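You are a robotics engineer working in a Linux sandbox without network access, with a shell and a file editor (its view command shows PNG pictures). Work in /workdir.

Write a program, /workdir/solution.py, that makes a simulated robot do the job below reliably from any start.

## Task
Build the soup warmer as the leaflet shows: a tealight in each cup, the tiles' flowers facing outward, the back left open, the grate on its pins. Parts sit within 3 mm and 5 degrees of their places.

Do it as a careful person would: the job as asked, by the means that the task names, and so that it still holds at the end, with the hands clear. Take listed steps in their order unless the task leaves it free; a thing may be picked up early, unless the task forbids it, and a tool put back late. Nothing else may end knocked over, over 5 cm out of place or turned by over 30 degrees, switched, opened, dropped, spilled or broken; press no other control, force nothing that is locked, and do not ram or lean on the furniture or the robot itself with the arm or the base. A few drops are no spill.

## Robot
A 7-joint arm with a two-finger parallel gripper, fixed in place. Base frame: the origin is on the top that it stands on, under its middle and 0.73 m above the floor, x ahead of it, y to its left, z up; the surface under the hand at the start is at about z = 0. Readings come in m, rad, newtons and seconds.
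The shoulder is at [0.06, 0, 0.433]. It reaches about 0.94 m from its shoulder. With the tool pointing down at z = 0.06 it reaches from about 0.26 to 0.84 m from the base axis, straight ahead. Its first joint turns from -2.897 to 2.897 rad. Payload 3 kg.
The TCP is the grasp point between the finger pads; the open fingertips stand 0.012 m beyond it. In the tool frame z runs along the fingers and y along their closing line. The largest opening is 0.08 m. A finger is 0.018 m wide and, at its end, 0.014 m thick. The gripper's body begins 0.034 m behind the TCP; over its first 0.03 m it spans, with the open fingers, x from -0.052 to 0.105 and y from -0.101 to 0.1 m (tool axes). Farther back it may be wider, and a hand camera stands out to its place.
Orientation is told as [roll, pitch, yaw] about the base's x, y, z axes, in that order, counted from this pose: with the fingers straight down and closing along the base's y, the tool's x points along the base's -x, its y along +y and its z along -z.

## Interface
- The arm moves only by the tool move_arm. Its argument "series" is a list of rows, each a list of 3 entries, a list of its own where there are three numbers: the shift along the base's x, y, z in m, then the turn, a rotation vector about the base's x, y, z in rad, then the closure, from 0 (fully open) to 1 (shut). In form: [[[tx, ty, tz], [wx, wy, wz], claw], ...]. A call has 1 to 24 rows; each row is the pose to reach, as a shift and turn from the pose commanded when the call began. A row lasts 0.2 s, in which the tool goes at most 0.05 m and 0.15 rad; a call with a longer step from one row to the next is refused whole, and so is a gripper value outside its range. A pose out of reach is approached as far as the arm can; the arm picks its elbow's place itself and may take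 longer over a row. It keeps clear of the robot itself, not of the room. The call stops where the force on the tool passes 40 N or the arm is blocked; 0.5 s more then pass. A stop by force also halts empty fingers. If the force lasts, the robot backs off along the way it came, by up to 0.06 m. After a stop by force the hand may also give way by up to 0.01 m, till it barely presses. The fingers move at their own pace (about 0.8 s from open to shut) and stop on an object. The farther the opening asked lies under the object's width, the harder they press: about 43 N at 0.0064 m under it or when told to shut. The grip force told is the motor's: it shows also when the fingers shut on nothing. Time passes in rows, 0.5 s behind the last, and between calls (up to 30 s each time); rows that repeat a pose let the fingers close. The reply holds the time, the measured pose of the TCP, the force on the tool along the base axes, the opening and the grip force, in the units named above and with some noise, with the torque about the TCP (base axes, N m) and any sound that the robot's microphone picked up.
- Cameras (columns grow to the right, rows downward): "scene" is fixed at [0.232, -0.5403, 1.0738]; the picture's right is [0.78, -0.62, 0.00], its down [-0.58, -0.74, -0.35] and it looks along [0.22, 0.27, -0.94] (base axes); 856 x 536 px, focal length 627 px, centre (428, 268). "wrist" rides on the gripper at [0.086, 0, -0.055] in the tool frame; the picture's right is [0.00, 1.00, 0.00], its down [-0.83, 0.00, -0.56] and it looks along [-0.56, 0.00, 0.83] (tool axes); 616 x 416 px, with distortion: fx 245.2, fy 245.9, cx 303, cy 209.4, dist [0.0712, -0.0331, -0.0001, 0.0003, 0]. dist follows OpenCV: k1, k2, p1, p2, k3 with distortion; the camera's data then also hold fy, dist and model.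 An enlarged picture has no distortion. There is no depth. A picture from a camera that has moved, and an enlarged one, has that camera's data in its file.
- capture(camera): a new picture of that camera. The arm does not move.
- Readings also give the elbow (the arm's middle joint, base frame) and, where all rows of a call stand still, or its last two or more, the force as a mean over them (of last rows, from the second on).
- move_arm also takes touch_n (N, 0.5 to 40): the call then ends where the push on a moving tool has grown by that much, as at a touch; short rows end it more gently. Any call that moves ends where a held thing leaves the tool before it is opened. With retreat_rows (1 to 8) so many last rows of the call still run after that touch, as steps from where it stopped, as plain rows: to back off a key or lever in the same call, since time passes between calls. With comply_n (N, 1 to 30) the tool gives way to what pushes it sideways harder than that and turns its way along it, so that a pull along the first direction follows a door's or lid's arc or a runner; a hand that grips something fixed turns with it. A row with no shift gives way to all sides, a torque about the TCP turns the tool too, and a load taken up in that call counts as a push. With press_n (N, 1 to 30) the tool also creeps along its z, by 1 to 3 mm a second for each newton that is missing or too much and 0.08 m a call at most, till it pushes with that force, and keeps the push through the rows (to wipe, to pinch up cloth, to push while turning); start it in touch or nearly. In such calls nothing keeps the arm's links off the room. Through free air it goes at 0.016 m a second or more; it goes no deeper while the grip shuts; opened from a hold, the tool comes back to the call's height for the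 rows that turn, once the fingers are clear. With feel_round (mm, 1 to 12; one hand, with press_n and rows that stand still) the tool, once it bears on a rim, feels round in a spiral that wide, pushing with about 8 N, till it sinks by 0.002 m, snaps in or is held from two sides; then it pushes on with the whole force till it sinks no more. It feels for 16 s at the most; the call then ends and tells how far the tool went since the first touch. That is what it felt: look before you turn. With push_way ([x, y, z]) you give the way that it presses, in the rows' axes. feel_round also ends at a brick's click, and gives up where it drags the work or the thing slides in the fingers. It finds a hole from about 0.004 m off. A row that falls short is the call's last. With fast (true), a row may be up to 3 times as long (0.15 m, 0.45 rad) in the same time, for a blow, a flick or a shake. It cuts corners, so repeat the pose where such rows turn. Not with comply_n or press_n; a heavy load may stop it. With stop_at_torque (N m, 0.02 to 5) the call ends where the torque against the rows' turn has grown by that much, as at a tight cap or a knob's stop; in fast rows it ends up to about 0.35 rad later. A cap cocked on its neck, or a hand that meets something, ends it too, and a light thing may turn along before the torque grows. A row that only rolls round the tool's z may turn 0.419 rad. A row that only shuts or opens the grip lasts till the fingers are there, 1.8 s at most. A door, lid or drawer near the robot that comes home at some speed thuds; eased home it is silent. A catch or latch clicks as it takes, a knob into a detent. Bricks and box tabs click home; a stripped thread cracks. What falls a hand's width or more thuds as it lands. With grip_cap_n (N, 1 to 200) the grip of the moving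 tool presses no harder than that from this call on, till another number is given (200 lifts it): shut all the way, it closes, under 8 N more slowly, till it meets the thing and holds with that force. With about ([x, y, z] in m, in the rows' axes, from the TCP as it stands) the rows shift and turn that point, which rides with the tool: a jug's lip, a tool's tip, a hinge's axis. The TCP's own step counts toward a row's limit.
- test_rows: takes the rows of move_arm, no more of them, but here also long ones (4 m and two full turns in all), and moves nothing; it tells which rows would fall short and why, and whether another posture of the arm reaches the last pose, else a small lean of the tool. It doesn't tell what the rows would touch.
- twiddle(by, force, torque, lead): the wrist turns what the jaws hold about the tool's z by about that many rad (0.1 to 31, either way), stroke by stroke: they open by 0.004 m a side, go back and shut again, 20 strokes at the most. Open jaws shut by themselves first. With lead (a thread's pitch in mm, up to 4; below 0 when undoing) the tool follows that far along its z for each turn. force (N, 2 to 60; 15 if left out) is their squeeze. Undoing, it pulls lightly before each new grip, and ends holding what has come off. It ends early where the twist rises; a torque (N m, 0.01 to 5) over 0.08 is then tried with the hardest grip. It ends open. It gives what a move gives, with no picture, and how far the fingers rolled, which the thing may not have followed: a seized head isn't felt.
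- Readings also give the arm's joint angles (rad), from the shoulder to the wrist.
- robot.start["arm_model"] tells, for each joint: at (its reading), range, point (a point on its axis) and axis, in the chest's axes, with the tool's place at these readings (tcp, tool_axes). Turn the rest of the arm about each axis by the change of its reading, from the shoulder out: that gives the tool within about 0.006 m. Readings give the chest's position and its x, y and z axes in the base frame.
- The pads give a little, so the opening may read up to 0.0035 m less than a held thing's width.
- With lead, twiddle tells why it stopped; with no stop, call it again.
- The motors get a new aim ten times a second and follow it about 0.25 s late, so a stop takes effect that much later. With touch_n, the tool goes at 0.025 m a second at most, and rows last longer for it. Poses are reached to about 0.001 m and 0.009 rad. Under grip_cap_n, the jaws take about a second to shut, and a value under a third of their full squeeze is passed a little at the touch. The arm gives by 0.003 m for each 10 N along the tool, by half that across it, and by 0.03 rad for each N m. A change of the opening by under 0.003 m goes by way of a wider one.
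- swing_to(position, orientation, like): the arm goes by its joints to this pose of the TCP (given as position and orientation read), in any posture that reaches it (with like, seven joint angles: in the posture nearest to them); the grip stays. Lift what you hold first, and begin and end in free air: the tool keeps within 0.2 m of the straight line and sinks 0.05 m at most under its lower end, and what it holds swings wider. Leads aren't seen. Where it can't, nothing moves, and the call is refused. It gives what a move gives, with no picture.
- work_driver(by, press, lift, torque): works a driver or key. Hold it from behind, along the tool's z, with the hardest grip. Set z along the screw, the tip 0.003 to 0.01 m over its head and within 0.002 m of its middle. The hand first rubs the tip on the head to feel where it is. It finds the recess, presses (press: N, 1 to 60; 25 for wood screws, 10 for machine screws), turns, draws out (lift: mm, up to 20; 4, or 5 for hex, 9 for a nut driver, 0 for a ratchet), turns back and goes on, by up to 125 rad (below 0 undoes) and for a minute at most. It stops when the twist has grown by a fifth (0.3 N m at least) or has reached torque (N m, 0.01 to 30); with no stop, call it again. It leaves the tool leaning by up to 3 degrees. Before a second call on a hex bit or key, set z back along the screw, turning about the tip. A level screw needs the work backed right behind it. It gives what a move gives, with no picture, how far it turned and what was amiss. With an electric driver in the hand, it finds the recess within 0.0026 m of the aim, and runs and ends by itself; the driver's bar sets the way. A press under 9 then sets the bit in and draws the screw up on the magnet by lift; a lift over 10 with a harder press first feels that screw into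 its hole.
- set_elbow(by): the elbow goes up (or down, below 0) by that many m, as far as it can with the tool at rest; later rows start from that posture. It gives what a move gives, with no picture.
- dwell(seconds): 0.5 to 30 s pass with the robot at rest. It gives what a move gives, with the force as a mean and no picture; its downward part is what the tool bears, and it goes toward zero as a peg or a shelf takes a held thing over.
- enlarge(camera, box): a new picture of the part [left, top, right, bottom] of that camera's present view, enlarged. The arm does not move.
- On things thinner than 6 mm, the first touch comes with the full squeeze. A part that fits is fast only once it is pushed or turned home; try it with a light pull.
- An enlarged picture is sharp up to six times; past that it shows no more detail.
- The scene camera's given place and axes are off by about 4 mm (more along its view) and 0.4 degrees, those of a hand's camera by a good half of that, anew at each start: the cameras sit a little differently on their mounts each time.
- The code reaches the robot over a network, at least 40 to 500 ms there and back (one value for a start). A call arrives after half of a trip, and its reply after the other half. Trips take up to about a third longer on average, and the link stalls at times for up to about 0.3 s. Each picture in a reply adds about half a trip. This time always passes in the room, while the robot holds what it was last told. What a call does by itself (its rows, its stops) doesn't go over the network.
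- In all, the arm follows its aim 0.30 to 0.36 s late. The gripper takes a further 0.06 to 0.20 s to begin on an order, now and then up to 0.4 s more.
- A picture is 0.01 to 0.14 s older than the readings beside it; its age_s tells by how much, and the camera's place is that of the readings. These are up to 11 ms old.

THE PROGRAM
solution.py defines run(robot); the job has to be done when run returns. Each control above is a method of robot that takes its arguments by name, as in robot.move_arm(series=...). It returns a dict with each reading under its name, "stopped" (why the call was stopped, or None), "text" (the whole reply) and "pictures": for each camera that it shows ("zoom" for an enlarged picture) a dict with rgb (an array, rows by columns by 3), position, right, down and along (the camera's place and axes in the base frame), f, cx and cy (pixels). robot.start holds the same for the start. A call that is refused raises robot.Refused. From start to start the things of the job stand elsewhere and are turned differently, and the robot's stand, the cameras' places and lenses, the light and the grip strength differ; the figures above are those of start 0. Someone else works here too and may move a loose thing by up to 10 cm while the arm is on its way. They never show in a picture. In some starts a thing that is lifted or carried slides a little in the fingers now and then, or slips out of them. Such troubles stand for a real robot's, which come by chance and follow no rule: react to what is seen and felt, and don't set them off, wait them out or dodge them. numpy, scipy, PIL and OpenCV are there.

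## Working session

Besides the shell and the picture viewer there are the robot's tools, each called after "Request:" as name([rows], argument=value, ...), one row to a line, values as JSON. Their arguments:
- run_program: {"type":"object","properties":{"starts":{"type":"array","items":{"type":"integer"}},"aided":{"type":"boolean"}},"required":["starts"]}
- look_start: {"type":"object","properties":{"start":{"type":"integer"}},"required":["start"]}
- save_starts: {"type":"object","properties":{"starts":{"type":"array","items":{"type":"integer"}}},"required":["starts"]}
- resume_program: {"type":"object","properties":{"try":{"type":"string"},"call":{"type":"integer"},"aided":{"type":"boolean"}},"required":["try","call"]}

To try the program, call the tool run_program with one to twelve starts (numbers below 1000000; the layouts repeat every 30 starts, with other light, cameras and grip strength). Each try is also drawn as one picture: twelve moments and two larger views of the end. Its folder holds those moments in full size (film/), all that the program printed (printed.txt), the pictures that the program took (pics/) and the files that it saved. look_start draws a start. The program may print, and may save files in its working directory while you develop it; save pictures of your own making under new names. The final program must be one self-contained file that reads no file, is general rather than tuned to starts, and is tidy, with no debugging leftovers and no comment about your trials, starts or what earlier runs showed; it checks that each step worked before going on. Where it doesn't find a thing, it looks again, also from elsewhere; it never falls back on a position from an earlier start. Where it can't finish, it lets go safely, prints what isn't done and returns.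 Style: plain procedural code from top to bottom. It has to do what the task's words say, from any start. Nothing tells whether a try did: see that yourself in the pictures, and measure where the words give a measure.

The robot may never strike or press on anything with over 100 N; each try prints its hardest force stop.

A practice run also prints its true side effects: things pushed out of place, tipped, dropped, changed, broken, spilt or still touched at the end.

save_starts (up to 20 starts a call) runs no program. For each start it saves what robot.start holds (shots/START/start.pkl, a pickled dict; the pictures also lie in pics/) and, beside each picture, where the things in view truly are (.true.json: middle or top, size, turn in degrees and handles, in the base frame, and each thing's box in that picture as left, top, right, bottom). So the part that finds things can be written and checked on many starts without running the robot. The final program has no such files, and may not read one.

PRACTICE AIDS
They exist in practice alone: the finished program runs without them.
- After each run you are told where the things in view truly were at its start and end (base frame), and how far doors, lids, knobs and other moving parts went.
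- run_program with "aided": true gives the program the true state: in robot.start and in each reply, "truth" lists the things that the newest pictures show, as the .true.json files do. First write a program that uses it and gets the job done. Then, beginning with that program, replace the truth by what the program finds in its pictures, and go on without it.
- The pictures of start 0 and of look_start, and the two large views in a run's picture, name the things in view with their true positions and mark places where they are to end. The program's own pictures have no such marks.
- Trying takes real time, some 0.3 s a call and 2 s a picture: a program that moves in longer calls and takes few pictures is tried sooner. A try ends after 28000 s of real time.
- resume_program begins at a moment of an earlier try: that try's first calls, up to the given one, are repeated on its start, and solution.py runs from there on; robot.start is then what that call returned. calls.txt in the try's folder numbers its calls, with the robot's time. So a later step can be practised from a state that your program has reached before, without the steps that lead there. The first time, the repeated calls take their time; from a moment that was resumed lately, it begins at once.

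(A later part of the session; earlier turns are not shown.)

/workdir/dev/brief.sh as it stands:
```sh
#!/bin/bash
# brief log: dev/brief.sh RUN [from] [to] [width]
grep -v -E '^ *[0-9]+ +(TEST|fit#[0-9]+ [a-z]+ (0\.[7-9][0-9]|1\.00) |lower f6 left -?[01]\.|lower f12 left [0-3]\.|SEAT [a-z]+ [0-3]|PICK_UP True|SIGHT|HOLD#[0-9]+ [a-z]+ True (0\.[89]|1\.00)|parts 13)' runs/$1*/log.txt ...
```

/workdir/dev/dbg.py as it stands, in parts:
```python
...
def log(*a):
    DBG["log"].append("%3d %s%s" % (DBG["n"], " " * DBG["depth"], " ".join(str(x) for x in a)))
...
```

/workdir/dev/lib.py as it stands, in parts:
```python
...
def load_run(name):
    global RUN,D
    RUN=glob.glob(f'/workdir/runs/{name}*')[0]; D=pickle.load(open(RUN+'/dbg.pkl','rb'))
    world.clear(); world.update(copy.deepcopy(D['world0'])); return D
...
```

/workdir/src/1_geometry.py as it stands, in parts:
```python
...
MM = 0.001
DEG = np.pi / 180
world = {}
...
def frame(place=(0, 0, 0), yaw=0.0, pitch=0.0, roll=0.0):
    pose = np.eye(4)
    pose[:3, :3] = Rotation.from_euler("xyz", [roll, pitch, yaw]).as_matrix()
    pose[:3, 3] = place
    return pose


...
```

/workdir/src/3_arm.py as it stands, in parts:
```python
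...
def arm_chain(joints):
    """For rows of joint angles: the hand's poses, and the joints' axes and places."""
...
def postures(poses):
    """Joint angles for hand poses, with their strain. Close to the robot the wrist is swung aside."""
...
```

```bash
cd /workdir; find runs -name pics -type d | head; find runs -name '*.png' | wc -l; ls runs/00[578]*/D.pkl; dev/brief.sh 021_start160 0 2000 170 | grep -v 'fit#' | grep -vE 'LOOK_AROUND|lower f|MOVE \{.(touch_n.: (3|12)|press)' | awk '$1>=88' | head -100
```

```text
runs/002_start1/pics
66
runs/005_start18/D.pkl
runs/007_start0/D.pkl
runs/008_start12/D.pkl
runs/008_start13/D.pkl
runs/008_start14/D.pkl
runs/008_start17/D.pkl
runs/008_start21/D.pkl
runs/008_start24/D.pkl
runs/008_start9/D.pkl
 94 CHOOSE post cost 9.6 part (266.0 -91.3 10.0 y-126.0 t90.0) hand (263.5 -89.2 34.7 y-40.0 t24.0) -> (214.0 -138.7 34.7 y-40.0 t24.0) SLIDE
102 LOSE post (220.2 -138.6 10.1 y-126.1 t90.0)
106 DISCOVER post [104, 106] ['(235.7 -119.4 10.0 y-130.1 t90.0)E(-0.3 -0.4 0.0 y-0 t90)'] doubts []
106 CHOOSE post cost 9.3 part (235.7 -119.4 10.0 y-130.1 t90.0) hand (235.3 -118.2 35.0 y-70.0 t32.0) -> (217.6 -135.9 35.0 y-70.0 t32.0) SLIDE
114 LOSE post (217.5 -137.3 10.0 y-130.2 t89.9)
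119 DISCOVER post [117, 119] ['(218.3 -136.7 10.0 y-130.2 t90.0)E(-0.7 -0.7 0.0 y-0 t90)'] doubts []
119 CHOOSE post cost 12.0 part (218.3 -136.7 10.0 y-130.2 t90.0) hand (221.3 -139.2 17.5 y-40.2 t33.0) -> (531.5 -44.9 17.5 y-130.1 t33.0) SPOT
126 SET_DOWN
131 MOVE {'touch_n': 4} z17.8 F [0.8, -0.5, 1.4] gap 0.0721 stops so far: 1, the hardest at 40 N / stopped in row 19: touch
132 CHOOSE post cost 3.7 part (534.2 -41.9 10.2 y140.1 t90.2) hand (522.4 -32.0 19.5 y-39.9 t20.2) -> (436.5 -181.6 62.9 y-46.8 t70.0) 
150 CHOOSE post cost 0.1 part (600.5 -429.7 36.6 y79.7 t0.2) hand (600.5 -429.6 57.6 y-10.3 t0.2) -> (335.2 -263.9 68.5 y-46.9 t0.0) 
168 CHOOSE post cost 0.9 part (780.6 -111.7 36.5 y73.8 t0.1) hand (780.1 -113.6 57.2 y-106.2 t18.9) -> (342.1 -81.3 68.2 y-46.8 t19.0) 
184 CHOOSE post cost 1.6 part (309.1 20.0 44.5 y55.8 t0.2) hand (311.4 18.6 64.9 y-34.2 t26.1) -> (248.3 -171.2 67.9 y-46.9 t26.0) 
186 LOCATE post 1.57 (309.0 20.5 44.5 y55.6 t0.2) E(-1.0 -0.5 -0.5 y-0 t0)
188 LOCATE post 1.56 (309.3 20.3 44.5 y55.8 t0.1) E(-0.7 -0.7 -0.5 y-0 t0)
200 CHOOSE tile cost 0.2 part (722.3 -231.7 34.8 y-45.8 t0.1) hand (722.4 -231.7 50.8 y-45.8 t0.1) -> (383.0 -219.6 63.0 y43.2 t0.0) 
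218 CHOOSE tile cost 0.5 part (755.9 -199.4 34.2 y-45.4 t0.2) hand (756.8 -200.5 51.8 y-45.4 t12.0) -> (291.9 -217.8 64.6 y-46.7 t12.0) 
236 CHOOSE tile cost 1.8 part (788.9 -167.4 33.1 y-45.5 t0.1) hand (787.8 -166.4 50.7 y134.5 t12.1) -> (294.8 -123.7 64.6 y43.3 t12.0) 
263 SET_DOWN
267 MOVE {'touch_n': 4} z43.5 F [0.5, -0.4, -0.5] gap 0.0035 stops so far: 1, the hardest at 40 N / stopped in row 21: touch
268 CHOOSE tile cost 1.8 part (534.1 -43.6 25.3 y-125.1 t0.3) hand (535.0 -42.3 42.9 y54.9 t12.3) -> (294.6 -123.9 64.6 y43.2 t12.0) 
295 SET_DOWN
299 MOVE {'touch_n': 4} z41.7 F [0.3, -1.0, 0.2] gap 0.0035 stops so far: 1, the hardest at 40 N / stopped in row 20: touch
300 CHOOSE tile cost 1.8 part (535.4 -43.5 25.2 y-125.4 t0.4) hand (536.4 -42.3 42.8 y54.6 t12.2) -> (294.6 -123.9 64.6 y43.3 t12.0) 
327 SET_DOWN
331 MOVE {'touch_n': 4} z43.1 F [0.4, 1.3, 0.2] gap 0.0035 stops so far: 1, the hardest at 40 N / stopped in row 21: touch
332 CHOOSE tile cost 1.8 part (534.4 -41.5 25.2 y-125.1 t0.2) hand (535.3 -40.3 42.8 y54.9 t12.2) -> (294.7 -123.9 64.6 y43.3 t12.0) 
359 SET_DOWN
363 MOVE {'touch_n': 4} z43.5 F [0.5, -0.3, 1.7] gap 0.0037 stops so far: 1, the hardest at 40 N / stopped in row 21: touch
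364 CHOOSE tile cost 1.8 part (534.3 -43.3 25.4 y-125.2 t0.4) hand (535.2 -42.0 43.0 y54.8 t12.4) -> (294.7 -123.6 64.6 y43.3 t12.0) 
391 SET_DOWN
399 MOVE {'touch_n': 4} z57.9 F [-0.9, -0.3, 1.6] gap 0.0035 stops so far: 1, the hardest at 40 N / stopped in row 11: touch
400 CHOOSE tile cost 1.7 part (534.6 -41.0 25.2 y-125.1 t0.3) hand (535.5 -39.9 42.8 y54.9 t11.8) -> (294.9 -123.7 64.6 y43.2 t12.0) 
404 LOCATE tile 1.60 (528.7 -47.6 25.2 y-124.8 t0.3) E(-0.3 -0.6 0.2 y0 t0)
404 PICK_UP False gap 14.5
404 CHOOSE tile cost 1.7 part (528.7 -47.6 25.2 y-124.8 t0.3) hand (529.5 -46.4 42.8 y55.2 t11.8) -> (294.9 -123.7 64.6 y43.2 t12.0) 
431 SET_DOWN
435 MOVE {'touch_n': 4} z43.2 F [0.1, 0.7, -0.5] gap 0.0037 stops so far: 1, the hardest at 40 N / stopped in row 21: touch
436 CHOOSE tile cost 1.8 part (535.0 -44.1 25.0 y-124.8 t0.0) hand (535.8 -42.9 42.6 y55.2 t12.0) -> (294.6 -123.6 64.6 y43.3 t12.0) 
463 SET_DOWN
467 MOVE {'touch_n': 4} z42.7 F [0.0, 0.7, 0.2] gap 0.0035 stops so far: 1, the hardest at 40 N / stopped in row 20: touch
468 CHOOSE tile cost 1.8 part (533.9 -43.9 25.2 y-125.3 t0.2) hand (534.8 -42.7 42.8 y54.7 t12.2) -> (294.6 -123.7 64.6 y43.3 t12.0) 
495 SET_DOWN
499 MOVE {'touch_n': 4} z43.6 F [-0.7, -0.6, 0.3] gap 0.0035 stops so far: 1, the hardest at 40 N / stopped in row 20: touch
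500 CHOOSE tile cost 1.7 part (536.2 -43.1 25.2 y-125.3 t0.2) hand (537.0 -42.0 42.8 y54.7 t11.8) -> (294.7 -123.7 64.6 y43.2 t12.0) 
527 SET_DOWN
531 MOVE {'touch_n': 4} z42.1 F [-0.7, 0.2, 0.4] gap 0.0037 stops so far: 1, the hardest at 40 N / stopped in row 20: touch
532 CHOOSE tile cost 1.8 part (534.0 -42.0 25.1 y-125.3 t0.1) hand (534.8 -40.7 42.7 y54.7 t12.1) -> (294.7 -123.7 64.6 y43.3 t12.0) 
559 SET_DOWN
567 MOVE {'touch_n': 4} z57.9 F [0.3, 0.2, 1.3] gap 0.0037 stops so far: 1, the hardest at 40 N / stopped in row 8: touch
568 CHOOSE tile cost 1.8 part (534.6 -42.1 25.2 y-124.9 t0.2) hand (535.3 -40.9 42.8 y55.1 t11.8) -> (294.6 -123.9 64.6 y43.3 t12.0) 
572 LOCATE tile 1.66 (528.4 -49.7 25.0 y-124.7 t0.3) E(-0.6 -0.7 0.0 y0 t0)
572 PICK_UP False gap 14.5
572 CHOOSE tile cost 1.8 part (528.4 -49.7 25.0 y-124.7 t0.3) hand (529.1 -48.4 42.6 y55.3 t12.0) -> (294.6 -123.9 64.6 y43.3 t12.0) 
599 SET_DOWN
607 MOVE {'touch_n': 4} z58.1 F [-0.7, 0.5, 0.0] gap 0.0035 stops so far: 1, the hardest at 40 N / stopped in row 11: touch
608 CHOOSE tile cost 1.7 part (533.4 -41.1 25.1 y-124.9 t0.2) hand (534.2 -39.9 42.8 y55.1 t11.9) -> (294.8 -123.8 64.6 y43.2 t12.0) 
612 LOCATE tile 1.82 (504.1 -31.2 2.7 y87.5 t89.3) E(-0.9 -0.2 0.7 y-147 t90)
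612 LOSE tile (533.4 -41.1 25.1 y-124.9 t0.2)
612 PICK_UP False gap 14.4
616 DISCOVER tile [614, 616] ['(504.4 -31.3 2.3 y-102.3 t90.3)E(-0.6 -0.3 0.3 y23 t90)'] doubts [[0.49, -0.04]]
616 CHOOSE tile cost 16.3 part (504.4 -31.3 2.3 y-102.3 t90.3) hand (503.6 -32.5 14.9 y55.1 t11.9) -> (452.1 -194.1 63.3 y-46.8 t65.0) SPOT
625 SET_DOWN
630 MOVE {'touch_n': 4} z62.2 F [0.9, 0.6, -0.4] gap 0.049 stops so far: 1, the hardest at 40 N / stopped in row 21: touch
631 CHOOSE tile cost 8.0 part (442.8 -187.6 58.4 y-136.7 t90.0) hand (459.3 -163.2 85.8 y43.3 t64.7) -> (273.2 -144.0 75.7 y43.2 t26.0) 
637 LOCATE tile 1.23 (442.7 -190.0 58.1 y-137.4 t88.5) E(0.7 -4.0 0.1 y90 t90)
637 LOSE tile (442.8 -187.6 58.4 y-136.7 t90.0)
637 PICK_UP False gap 30.0
641 DISCOVER tile [639, 641] ['(441.9 -186.5 58.1 y-137.2 t90.1)E(-0.1 -0.5 0.1 y90 t90)'] doubts []
641 CHOOSE tile cost 10.3 part (441.9 -186.5 58.1 y-137.2 t90.1) hand (458.0 -161.7 85.3 y42.8 t64.8) -> (273.2 -144.0 75.7 y43.2 t26.0) 
645 LOCATE tile 1.33 (442.0 -187.2 58.0 y-137.2 t89.9) E(0.0 -1.2 0.0 y90 t90)
647 LOCATE tile 1.32 (441.9 -187.1 58.0 y-137.0 t89.9) E(-0.1 -1.1 0.0 y90 t90)
653 MOVE {} z215.5 F [0.4, -0.5, -1.0] gap 0.0033 out of reach, approached as far as the arm can: row 1 (row 1: joint 4 at its end (1 is at the shoulder); short by 0.007 
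653 TRAVEL failed (273.2 -144.0 169.7 y43.2 t26.0) (277.2 -147.0 215.5 y43.2 t26.2)
656 MOVE {'touch_n': 6} z214.7 F [0.7, -0.4, -0.5] gap 0.0033 out of reach, approached as far as the arm can: row 1 (row 1: joint 4 at its end (1 is at the shoulder); sho
656 INSERT False gap 3.3
672 SET_DOWN
676 MOVE {'touch_n': 4} z53.3 F [0.2, -0.4, -1.2] gap 0.003 stops so far: 1, the hardest at 40 N / stopped in row 20: touch
677 CHOOSE tile cost 1.8 part (536.9 -43.2 25.0 y-65.0 t179.9) hand (536.2 -41.9 42.6 y115.0 t12.0) -> (294.1 -124.2 64.6 y43.2 t12.0) 
704 SET_DOWN
708 MOVE {'touch_n': 4} z42.3 F [0.7, 0.2, -0.2] gap 0.0035 stops so far: 1, the hardest at 40 N / stopped in row 20: touch
709 CHOOSE tile cost 1.7 part (535.0 -41.9 25.4 y-124.8 t179.6) hand (535.8 -40.8 43.0 y55.2 t11.6) -> (294.7 -123.6 64.6 y43.3 t12.0) 
736 SET_DOWN
744 MOVE {'touch_n': 4} z58.0 F [0.8, -0.1, 0.4] gap 0.0035 stops so far: 1, the hardest at 40 N / stopped in row 10: touch
745 CHOOSE tile cost 1.8 part (534.0 -41.4 25.3 y-125.2 t179.7) hand (534.8 -40.1 42.9 y54.8 t12.2) -> (294.7 -123.7 64.6 y43.3 t12.0) 
749 LOCATE tile 1.71 (528.1 -48.4 25.0 y-125.4 t179.8) E(-0.9 -0.4 0.0 y-0 t0)
749 PICK_UP False gap 14.4
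749 CHOOSE tile cost 1.8 part (528.1 -48.4 25.0 y-125.4 t179.8) hand (528.8 -47.2 42.6 y54.6 t12.0) -> (294.7 -123.7 64.6 y43.3 t12.0) 
776 SET_DOWN
780 MOVE {'touch_n': 4} z42.8 F [0.6, -0.3, -0.6] gap 0.0036 stops so far: 1, the hardest at 40 N / stopped in row 21: touch
781 CHOOSE tile cost 1.8 part (534.6 -43.7 25.2 y-125.3 t179.8) hand (535.5 -42.5 42.8 y54.7 t12.2) -> (294.7 -123.8 64.6 y43.3 t12.0) 
808 SET_DOWN
812 MOVE {'touch_n': 4} z41.9 F [0.4, 0.2, 0.1] gap 0.0037 stops so far: 1, the hardest at 40 N / stopped in row 20: touch
813 CHOOSE tile cost 1.8 part (533.2 -42.0 25.3 y-125.3 t179.7) hand (534.1 -40.7 42.9 y54.7 t12.3) -> (294.6 -123.9 64.6 y43.3 t12.0) 
840 SET_DOWN
844 MOVE {'touch_n': 4} z42.6 F [0.5, -0.2, 1.1] gap 0.0036 stops so far: 1, the hardest at 40 N / stopped in row 21: touch
845 CHOOSE tile cost 1.8 part (537.0 -42.5 25.3 y-125.2 t179.7) hand (537.8 -41.2 42.9 y54.8 t12.3) -> (294.7 -123.8 64.6 y43.3 t12.0) 
872 SET_DOWN
876 MOVE {'touch_n': 4} z43.8 F [0.2, -1.2, 0.0] gap 0.0034 stops so far: 1, the hardest at 40 N / stopped in row 20: touch
877 CHOOSE tile cost 1.8 part (533.8 -43.0 25.0 y-124.9 t179.9) hand (534.6 -41.8 42.6 y55.1 t12.0) -> (294.6 -123.6 64.6 y43.2 t12.0) 
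```

View /workdir/runs/021_start178/film.png

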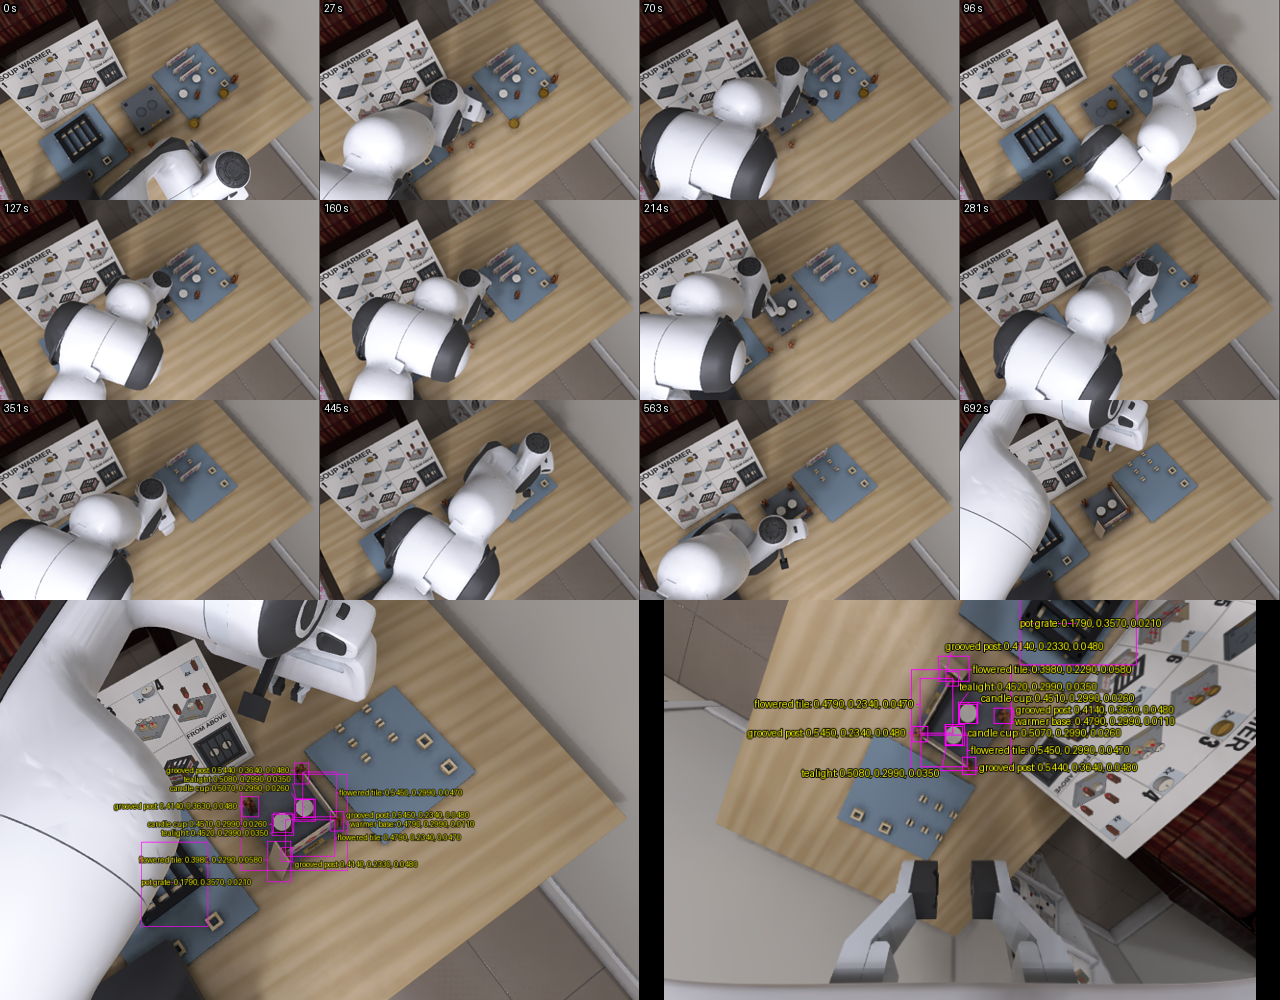

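```bash
cd /workdir; f() { awk -v a=$2 -v b=$3 '$1>=a && $1<=b' runs/$1/log.txt | sed -E 's/ T \[[^]]*\]//; s/ +/ /g' | cut -c1-170; echo; }; f 021_start160 244 263; f 021_start179 216 266 | head -40; f 021_start178 240 250
```

```text
244 PICK_UP True gap 3.4
247 fit#112 base 0.98 [-0.02 -0.12 0.00 | 0.0 -0.0 -0.0] E(-0.8 -0.1 -0.0 y0 t0)
248 HOLD#113 tile True 0.97 [-1.51 -0.47 -1.86] [0.08 0.26 0.1 ] E(-0.8 -0.1 -1.4 y0 t0)
250 fit#114 base 0.98 [-0.30 -0.18 -0.00 | -0.0 0.0 0.0] E(-1.1 -0.0 -0.0 y0 t0)
251 HOLD#115 tile True 1.00 [ 0.26 -0.05 -0.64] [ 0.02 0.13 -0.06] E(-0.8 -0.0 -2.2 y0 t0)
253 fit#116 base 0.99 [0.45 0.10 -0.00 | -0.0 0.0 -0.0] E(-0.7 -0.3 -0.0 y0 t0)
254 HOLD#117 tile True 1.00 [ 0.21 -0. -0.48] [ 0. 0.13 -0. ] E(-0.4 -0.8 -3.1 y0 t0)
256 fit#118 base 0.99 [-0.12 -0.04 0.00 | 0.0 0.0 0.0] E(-0.9 -0.2 -0.0 y0 t0)
257 HOLD#119 tile True 1.00 [ 0.14 -0.02 -0.43] [ 0. -0. 0.01] E(-0.4 -0.6 -3.4 y0 t0)
259 fit#120 base 0.98 [0.03 0.05 0.00 | 0.0 0.0 0.0] E(-0.8 -0.2 -0.0 y0 t0)
260 HOLD#121 tile True 1.00 [ 0.16 0. -0.29] [-0. 0.04 0.01] E(-0.3 -0.6 -3.7 y0 t0)
262 fit#122 base 0.99 [-0.04 -0.12 -0.00 | -0.0 0.0 -0.0] E(-0.9 -0.3 -0.0 y0 t0)
263 HOLD#123 tile True 1.00 [ 0.08 -0. -0.22] [-0. 0.03 0. ] E(-0.4 -0.6 -4.3 y0 t0)
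263 SET_DOWN

216 INSPECT [214, 216] po 1.70 c0.82 d0.8 | po 1.73 c0.73 d1.0 | po 1.61 c0.76 d0.5 | po 1.36 c0.70 d0.6 | cu 0.85 c0.04 d1.1 | cu 0.75 c0.03 d2.4 | ti 1.77 c0.76 d1.3 1.
216 CHOOSE grate cost 0.7 part (266.1 173.8 20.2 y135.0 t0.2) hand (267.7 175.5 29.5 y45.0 t19.2) -> (412.4 -54.4 89.8 y45.0 t19.0) t446 [-0.18 -0.1 -0.02 2.84 -0.29 0.48
218 fit#123 grate 0.85 [0.12 0.14 -0.12 | 0.0 -0.1 -0.0] E(0.9 0.8 -0.9 y-0 t0)
220 fit#124 grate 0.84 [-0.06 0.04 0.28 | 0.1 -0.0 0.1] E(0.9 0.8 -0.6 y0 t0)
221 lower f6 left 0.6 off [0.35 0.32] 0.3
222 PICK_UP True gap 7.6
225 fit#125 base 0.08 [0.00 -0.02 -0.00 | -0.0 -0.0 0.1] E(0.8 1.0 0.0 y0 t0)
225 LOOK_AROUND [410.83 -56.03 11.01]
229 LOCATE base 1.47 (410.7 -55.9 11.0 y-45.0 t0.0) E(0.7 1.1 0.0 y0 t0)
230 HOLD#128 grate True 0.87 [-0.19 0.29 0.14] [ 0.24 -0.53 0.13] E(0.2 0.9 0.8 y-0 t13)
232 fit#129 base 0.08 [0.00 -0.47 -0.00 | -0.0 -0.0 0.0] E(0.4 0.8 0.0 y0 t0)
232 LOOK_AROUND [410.73 -55.89 11.01]
236 LOCATE base 1.46 (410.6 -56.0 11.0 y-45.0 t0.0) E(0.6 1.0 0.0 y0 t0)
237 HOLD#132 grate True 0.88 [ 0.2 0.07 -0.4 ] [-0.04 0.36 0.02] E(-0.2 0.7 0.3 y-0 t13)
239 fit#133 base 0.08 [0.00 -0.01 -0.00 | -0.0 -0.0 0.1] E(0.6 1.0 0.0 y0 t0)
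239 LOOK_AROUND [410.59 -55.99 11.01]
243 LOCATE base 1.51 (410.8 -55.9 11.0 y-45.0 t0.0) E(0.8 1.1 0.0 y0 t0)
244 HOLD#136 grate True 0.86 [-0.06 -0. 0.4 ] [ 0.02 -0.44 -0.02] E(0.7 0.7 0.8 y-0 t13)
246 fit#137 base 0.08 [-0.00 0.03 0.00 | 0.0 -0.0 0.0] E(0.8 1.1 0.0 y0 t0)
246 LOOK_AROUND [410.79 -55.92 11.02]
250 LOCATE base 1.48 (410.7 -55.8 11.0 y-44.8 t0.0) E(0.7 1.2 0.0 y0 t0)
251 HOLD#140 grate True 0.87 [ 0.22 0.01 -0.42] [-0.03 0.38 0.02] E(0.1 0.2 0.3 y0 t13)
253 fit#141 base 0.08 [0.00 -0.28 -0.00 | -0.0 -0.0 0.0] E(0.5 1.0 0.0 y0 t0)
253 LOOK_AROUND [410.67 -55.82 11.02]
257 LOCATE base 1.53 (410.9 -55.9 11.0 y-45.0 t0.0) E(0.9 1.1 0.0 y-0 t0)
258 HOLD#144 grate True 0.85 [0.06 0.01 0.03] [ 0.01 -0.05 0.03] E(0.2 0.4 0.4 y-0 t13)
260 fit#145 base 0.08 [0.00 -0.35 -0.00 | -0.0 -0.0 0.1] E(0.7 0.8 0.0 y0 t0)
260 LOOK_AROUND [410.93 -55.92 11.02]
264 LOCATE base 1.51 (410.7 -55.9 11.0 y-45.0 t0.0) E(0.7 1.1 0.0 y0 t0)
265 HOLD#148 grate True 0.86 [ 0.1 -0.01 -0.05] [-0.02 -0. -0.03] E(0.3 0.4 0.4 y-0 t13)
265 SET_DOWN

240 MOVE {'touch_n': 4} z61.9 F [0.3, -0.8, 1.1] gap 0.0489 stopped in row 19: touch
240 lower f4 left 14.0 off [-0.5 -1.78] 0.2
241 CHOOSE tile cost 5.3 part (397.2 228.7 58.4 y90.3 t89.9) hand (398.0 197.9 61.4 y-89.7 t64.7) -> (414.2 295.5 77.7 y90.4 t26.0) t536 [ 0.81 0.43 0.09 2.72 -2.25 1.16 
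247 fit#131 tile 0.75 [-0.57 -0.69 -1.33 | -0.0 -0.6 -1.1] E(-0.3 1.0 -0.3 y89 t90)
247 LOCATE tile 0.95 (397.7 230.0 58.4 y90.3 t90.5) E(-0.3 1.0 0.4 y89 t90)
247 LOSE tile (397.2 228.7 58.4 y90.3 t89.9)
247 SIGHT False gap 30.0
247 PICK_UP False gap 30.0
247 LOOK_AROUND [397.16 228.66]
```

```bash
cd /workdir; cat > /tmp/a.py <<'E'
exec(open('/workdir/dev/tplan.py').read().split("if __name__")[0])
load_run('021_start160')
for n,k,r in D['moves']:
    if 245<=n<=253 or 650<=n<=672: print(n,'swing' if 'like' in k else 'move',np.array(k.get('position',r['position']))*1000,np.array(r['position'])*1000,np.round(r['joint angles'],2).tolist(),(r['stopped'] or '')[:30])
for q4 in (2.8,2.9,2.97,3.037):
    j=np.array([[0,0.3,0,q4,0,0.5,0]]); print(q4,np.linalg.norm(arm_chain(j)[2][0,5]-world['arm']['points'][0]))
for z in (64,100,130,158,180,215):
    h=frame((.2948,-.1237,z*MM),43.3*DEG,12*DEG); h2=frame((.2948,-.1237,z*MM),43.3*DEG,-12*DEG)
    for x in (h,h2):
        j,s=postures(x[None]); print(z,np.round(j[0],2).tolist(),s,np.linalg.norm(arm_chain(j)[2][0,5]-world['arm']['points'][0]))
E
python3 /tmp/a.py
```

```text
245 move [ 786.9 -167.9  146.5] [ 786.9 -167.9  146.5] [-0.15, 0.92, -0.08, 1.47, -0.08, 0.58, -2.48] 
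246 swing [ 312.5 -133.   158.6] [ 312.5 -133.1  158.6] [-0.39, 0.04, -0.16, 2.95, -0.78, 0.28, -0.54] 
249 swing [ 312.1 -132.7  160.8] [ 312.3 -133.3  160.4] [-0.39, 0.04, -0.16, 2.96, -0.77, 0.28, -0.55] 
252 swing [ 311.6 -132.7  161.5] [ 311.2 -132.8  161.4] [-0.39, 0.03, -0.16, 2.96, -0.76, 0.28, -0.55] 
650 move [ 458.4 -163.9  231.6] [ 458.4 -163.9  231.6] [0.22, 0.45, -0.27, 2.2, -0.74, 1.4, -0.17] 
651 swing [380.2 -70.8 229.6] [380.1 -71.2 230. ] [-0.67, 0.06, 0.32, 2.57, 0.26, 1.08, -1.34] 
652 swing [ 306.4 -166.4  215.3] [ 306.1 -166.3  215.3] [-1.52, -0.29, 0.88, 2.95, 1.22, 0.72, -2.5] 
653 move [ 277.2 -147.   215.5] [ 277.2 -147.   215.5] [-1.82, -0.77, 1.27, 3.03, 1.48, 1.18, -2.61] 
656 move [ 277.1 -145.3  214.7] [ 277.1 -145.3  214.7] [-1.89, -0.99, 1.38, 3.03, 1.57, 1.39, -2.61] 
657 move [ 278.  -148.1  170.1] [ 278.  -148.1  170.1] [-2.07, -0.91, 1.63, 2.98, 1.73, 1.31, -2.72] 
658 swing [ 291.1 -153.8  169.7] [ 291.5 -153.7  170.2] [-0.78, -0.02, 0.15, 2.96, 1.33, 0.46, -2.66] 
661 swing [ 291.  -153.5  169.5] [ 291.1 -153.5  169.1] [-0.78, -0.01, 0.15, 2.96, 1.34, 0.46, -2.67] 
664 swing [ 290.9 -153.4  169.5] [ 291.1 -153.5  169.1] [-0.78, -0.01, 0.15, 2.96, 1.34, 0.46, -2.67] 
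667 swing [ 290.9 -153.5  169.5] [ 291.1 -153.5  169.1] [-0.78, -0.01, 0.15, 2.96, 1.34, 0.46, -2.67] 
670 swing [ 290.9 -153.5  169.5] [ 291.1 -153.5  169.1] [-0.78, -0.01, 0.15, 2.96, 1.34, 0.46, -2.67] 
2.8 0.28944801871515113
2.9 0.25717114460560075
2.97 0.2343825588409135
3.037 0.21250373811478193
64 [0.3, 0.74, -0.8, 2.71, -1.44, -0.32, 0.29] [1.6] 0.31761033120307647
64 [-1.08, 0.64, 0.37, 2.96, 0.01, -0.43, -1.55] [9.3] 0.23700715003116757
100 [-0.06, 0.37, -0.52, 2.86, -1.19, 0.02, -0.12] [1.9] 0.2691727775378646
100 [-1.23, 0.47, 0.54, 3.01, 0.08, -0.32, -1.58] [inf] 0.22234442949782107
130 [-0.14, 0.18, -0.45, 2.95, -1.01, 0.15, -0.33] [8.5] 0.24250930036231802
130 [-0.57, 0.21, 0.26, 2.86, 1.74, 0.13, -2.82] [1.1] 0.26856404553372926
158 [-0.5, 0.02, -0.07, 3.0, -0.86, 0.27, -0.48] [inf] 0.2245861982852049
158 [-0.4, 0.04, 0.1, 2.97, 1.44, 0.18, -2.48] [8.8] 0.2337751610274515
180 [-0.59, -0.11, 0.08, 3.01, -0.63, 0.33, -0.66] [inf] 0.2223449566042457
180 [0.17, 0.36, -1.08, 2.82, -1.84, -0.55, 0.24] [3.6] 0.2831952484309527
215 [-0.53, -0.31, 0.1, 3.01, -0.36, 0.48, -0.86] [inf] 0.22234488819578346
215 [-0.39, -0.4, -0.11, 3.01, 0.49, 0.33, -1.71] [inf] 0.22234593224195495
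```

```bash
cd /workdir; python3 - <<'E'
import cv2,numpy as np
im=cv2.imread('runs/021_start178/film.png')[...,::-1].astype(float)
def tone(x,y,r=2):
    l=np.log(np.median(im[y-r:y+r+1,x-r:x+r+1].reshape(-1,3),axis=0)+6); return np.array([l[0]-l[1],l[1]-l[2],l.mean()])
w=tone(430,900,6); print('scene back',tone(280,858)-w, 'slate',tone(318,808,1)-w,'mat',tone(420,770)-w)
w=tone(800,740,6); print('wrist back',tone(957,668)-w)
cv2.imwrite('v/a.png',np.hstack([cv2.resize(im[760:900,220:380],None,fx=4,fy=4),cv2.resize(im[640:780,880:1040],None,fx=4,fy=4)])[...,::-1])
E
f() { awk -v a=$2 -v b=$3 '$1>=a && $1<=b' runs/$1/log.txt | sed -E 's/ T \[[^]]*\]//; s/ +/ /g' | cut -c1-170; echo; }; f 021_start170 55 86;  f 021_start170 196 222; grep -E 'fit#.* base 0\.[0-6]' runs/021*/log.txt | cut -c1-70 | awk '{print $1,$5}' | uniq -c
```

```text
scene back [ 0.00629821 -0.08372995 -0.29180569] slate [-0.15090033 -0.30602104 -0.98194749] mat [-0.27368233 -0.37194507 -0.17540151]
wrist back [ 0.00095618 -0.09325749 -0.23370319]
 57 fit#45 base 0.91 [-0.14 0.09 -0.00 | -0.0 0.0 -0.1] E(0.2 0.7 0.0 y-0 t0)
 58 HOLD#46 cup True 0.73 [-0.74 0.01 -5.79] [-0.03 16.56 -0. ] E(-0.2 -0.1 -10.9 y0 t15)
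 62 fit#47 base 0.90 [0.26 -0.48 0.00 | -0.0 0.0 -0.0] E(0.5 0.2 0.0 y-0 t0)
 63 HOLD#48 cup True 0.76 [1.36 0.13 0.41] [ 0.04 -1.2 0. ] E(2.3 -2.0 -10.1 y0 t2)
 64 lower f6 left -0.1 off [-0.35 -0.25] 0.1
 65 HOLD#49 cup True 0.88 [-0.4 -0.02 9.98] [-0.22 -0.06 0.01] E(1.5 -0.4 -0.5 y0 t2)
 65 INSERT False gap 43.8
 67 fit#50 base 0.95 [-0.15 0.45 0.00 | -0.0 0.0 -0.0] E(0.3 0.6 0.0 y-1 t0)
 68 HOLD#51 cup True 0.89 [-0.38 -0.2 0.56] [-0.5 -0.16 0.02] E(1.2 0.0 -0.2 y0 t2)
 68 SET_DOWN
 72 HOLD#52 cup True 0.97 [-0.1 -0.07 0.06] [-0.46 0.11 0.02] E(0.6 -0.1 -0.5 y0 t1)
 73 MOVE {'touch_n': 4} z15.9 F [0.1, 0.2, 0.6] gap 0.0438 stopped in row 19: touch
 73 lower f4 left 15.4 off [-0.54 -1.11] 0.4
 74 CHOOSE cup cost 0.3 part (405.5 368.9 9.1 y137.3 t0.3) hand (406.0 369.5 19.5 y-132.7 t6.2) -> (323.0 174.7 36.9 y-151.5 t6.0) t149 [ 0.94 0.61 -0.1 2.31 -0.03 0.21 1
 78 fit#53 cup 0.94 [0.48 0.28 -0.04 | 0.1 -0.0 -0.0] E(-0.1 -0.0 0.1 y0 t0)
 80 fit#54 cup 0.97 [-0.12 0.16 -0.30 | 0.1 -0.0 0.0] E(-0.1 -0.2 -0.2 y0 t0)
 81 lower f6 left -1.7 off [-0.03 -0.04] 0.6
 82 PICK_UP True gap 44.1
 84 MOVE {} z122.7 F [0.1, 0.0, -0.2] gap 0.0001 stopped: the held thing left the tool
 85 LOSE cup (322.2 174.6 73.3 y118.4 t0.2)
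 86 LOOK_AROUND [322.21 174.58]

196 fit#111 post 0.94 [-0.49 0.03 -1.29 | 0.1 0.0 0.8] E(-0.0 -0.6 -1.7 y-0 t0)
197 lower f6 left 0.2 off [1.75 1.54] 0.1
198 PICK_UP True gap 27.4
202 fit#112 base 0.65 [-0.17 0.43 -0.00 | 0.0 -0.0 0.0] E(0.4 0.8 0.0 y-0 t0)
203 HOLD#113 post True 1.00 [ 0.99 0.16 -0.01] [ 0.12 0.05 -0.01] E(0.1 0.1 -0.8 y-0 t0)
204 lower f6 left 0.8 off [0.78 0.28] 0.3
205 HOLD#114 post True 0.56 [ 0.31 -0.36 0.48] [-0.22 0.18 -0.16] E(1.4 0.9 0.5 y7 t0)
206 MOVE {'touch_n': 12} z82.1 F [0.5, 0.2, 0.5] gap 0.027 stopped in row 7: touch
206 lower f12 left 12.1 off [0.86 0.49] 0.5
207 MOVE {'press_n': 12, 'feel_round': 3, 'push_way': [0, 0, -1]} z81.9 F [1.2, 0.0, 1.4] gap 0.0271 mean force: [0.64, -0.98, 7.25] / the tool went since the first touch
208 HOLD#115 post False 0.38 [0. 0. 0.] [ 0. 0. -0.] E(0.3 1.6 -0.6 y8 t4)
208 INSERT False gap 27.1
213 fit#116 base 0.75 [-0.01 -0.03 -0.00 | 0.0 -0.0 -0.0] E(0.4 0.8 0.0 y-0 t0)
214 HOLD#117 post False 0.43 [0. 0. 0.] [ 0. 0. -0.] E(0.9 1.7 -0.6 y9 t2)
214 SET_DOWN
218 HOLD#118 post False 0.40 [0. 0. 0.] [ 0. 0. -0.] E(0.6 1.7 -0.5 y9 t2)
219 MOVE {'touch_n': 4} z60.2 F [-0.3, 0.7, 0.8] gap 0.027 stopped in row 19: touch
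219 lower f4 left 14.2 off [ 0.53 -1.22] 0.4
220 CHOOSE post cost 1.2 part (558.6 44.9 36.6 y-84.9 t0.3) hand (561.2 45.0 57.0 y5.1 t25.9) -> (286.4 110.4 67.9 y-1.5 t26.0) t444 [ 0.31 0.57 -0.15 2.11 -0.27 0.84 -0.
222 fit#119 post 1.00 [1.68 0.50 -0.10 | 0.2 0.0 -7.5] E(0.2 0.3 -0.5 y1 t0)

      1 runs/021_start170/log.txt:202 [-0.17
      1 runs/021_start173/log.txt:237 [-0.00
      1 runs/021_start173/log.txt:244 [-0.00
      1 runs/021_start173/log.txt:251 [-0.00
      1 runs/021_start173/log.txt:258 [-0.00
      1 runs/021_start173/log.txt:265 [-0.00
      1 runs/021_start173/log.txt:272 [-0.00
      1 runs/021_start176/log.txt:238 [-0.00
      1 runs/021_start176/log.txt:245 [0.00
      1 runs/021_start176/log.txt:252 [0.00
      1 runs/021_start176/log.txt:259 [0.00
      1 runs/021_start176/log.txt:266 [0.00
      1 runs/021_start176/log.txt:273 [-0.00
      1 runs/021_start176/log.txt:300 [0.23
      1 runs/021_start179/log.txt:225 [0.00
      1 runs/021_start179/log.txt:232 [0.00
      1 runs/021_start179/log.txt:239 [0.00
      1 runs/021_start179/log.txt:246 [-0.00
      1 runs/021_start179/log.txt:253 [0.00
      1 runs/021_start179/log.txt:260 [0.00[ WARN:0@0.213] global loadsave.cpp:1063 imwrite_ Unsupported depth image for selected encoder is fallbacked to CV_8U.
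```

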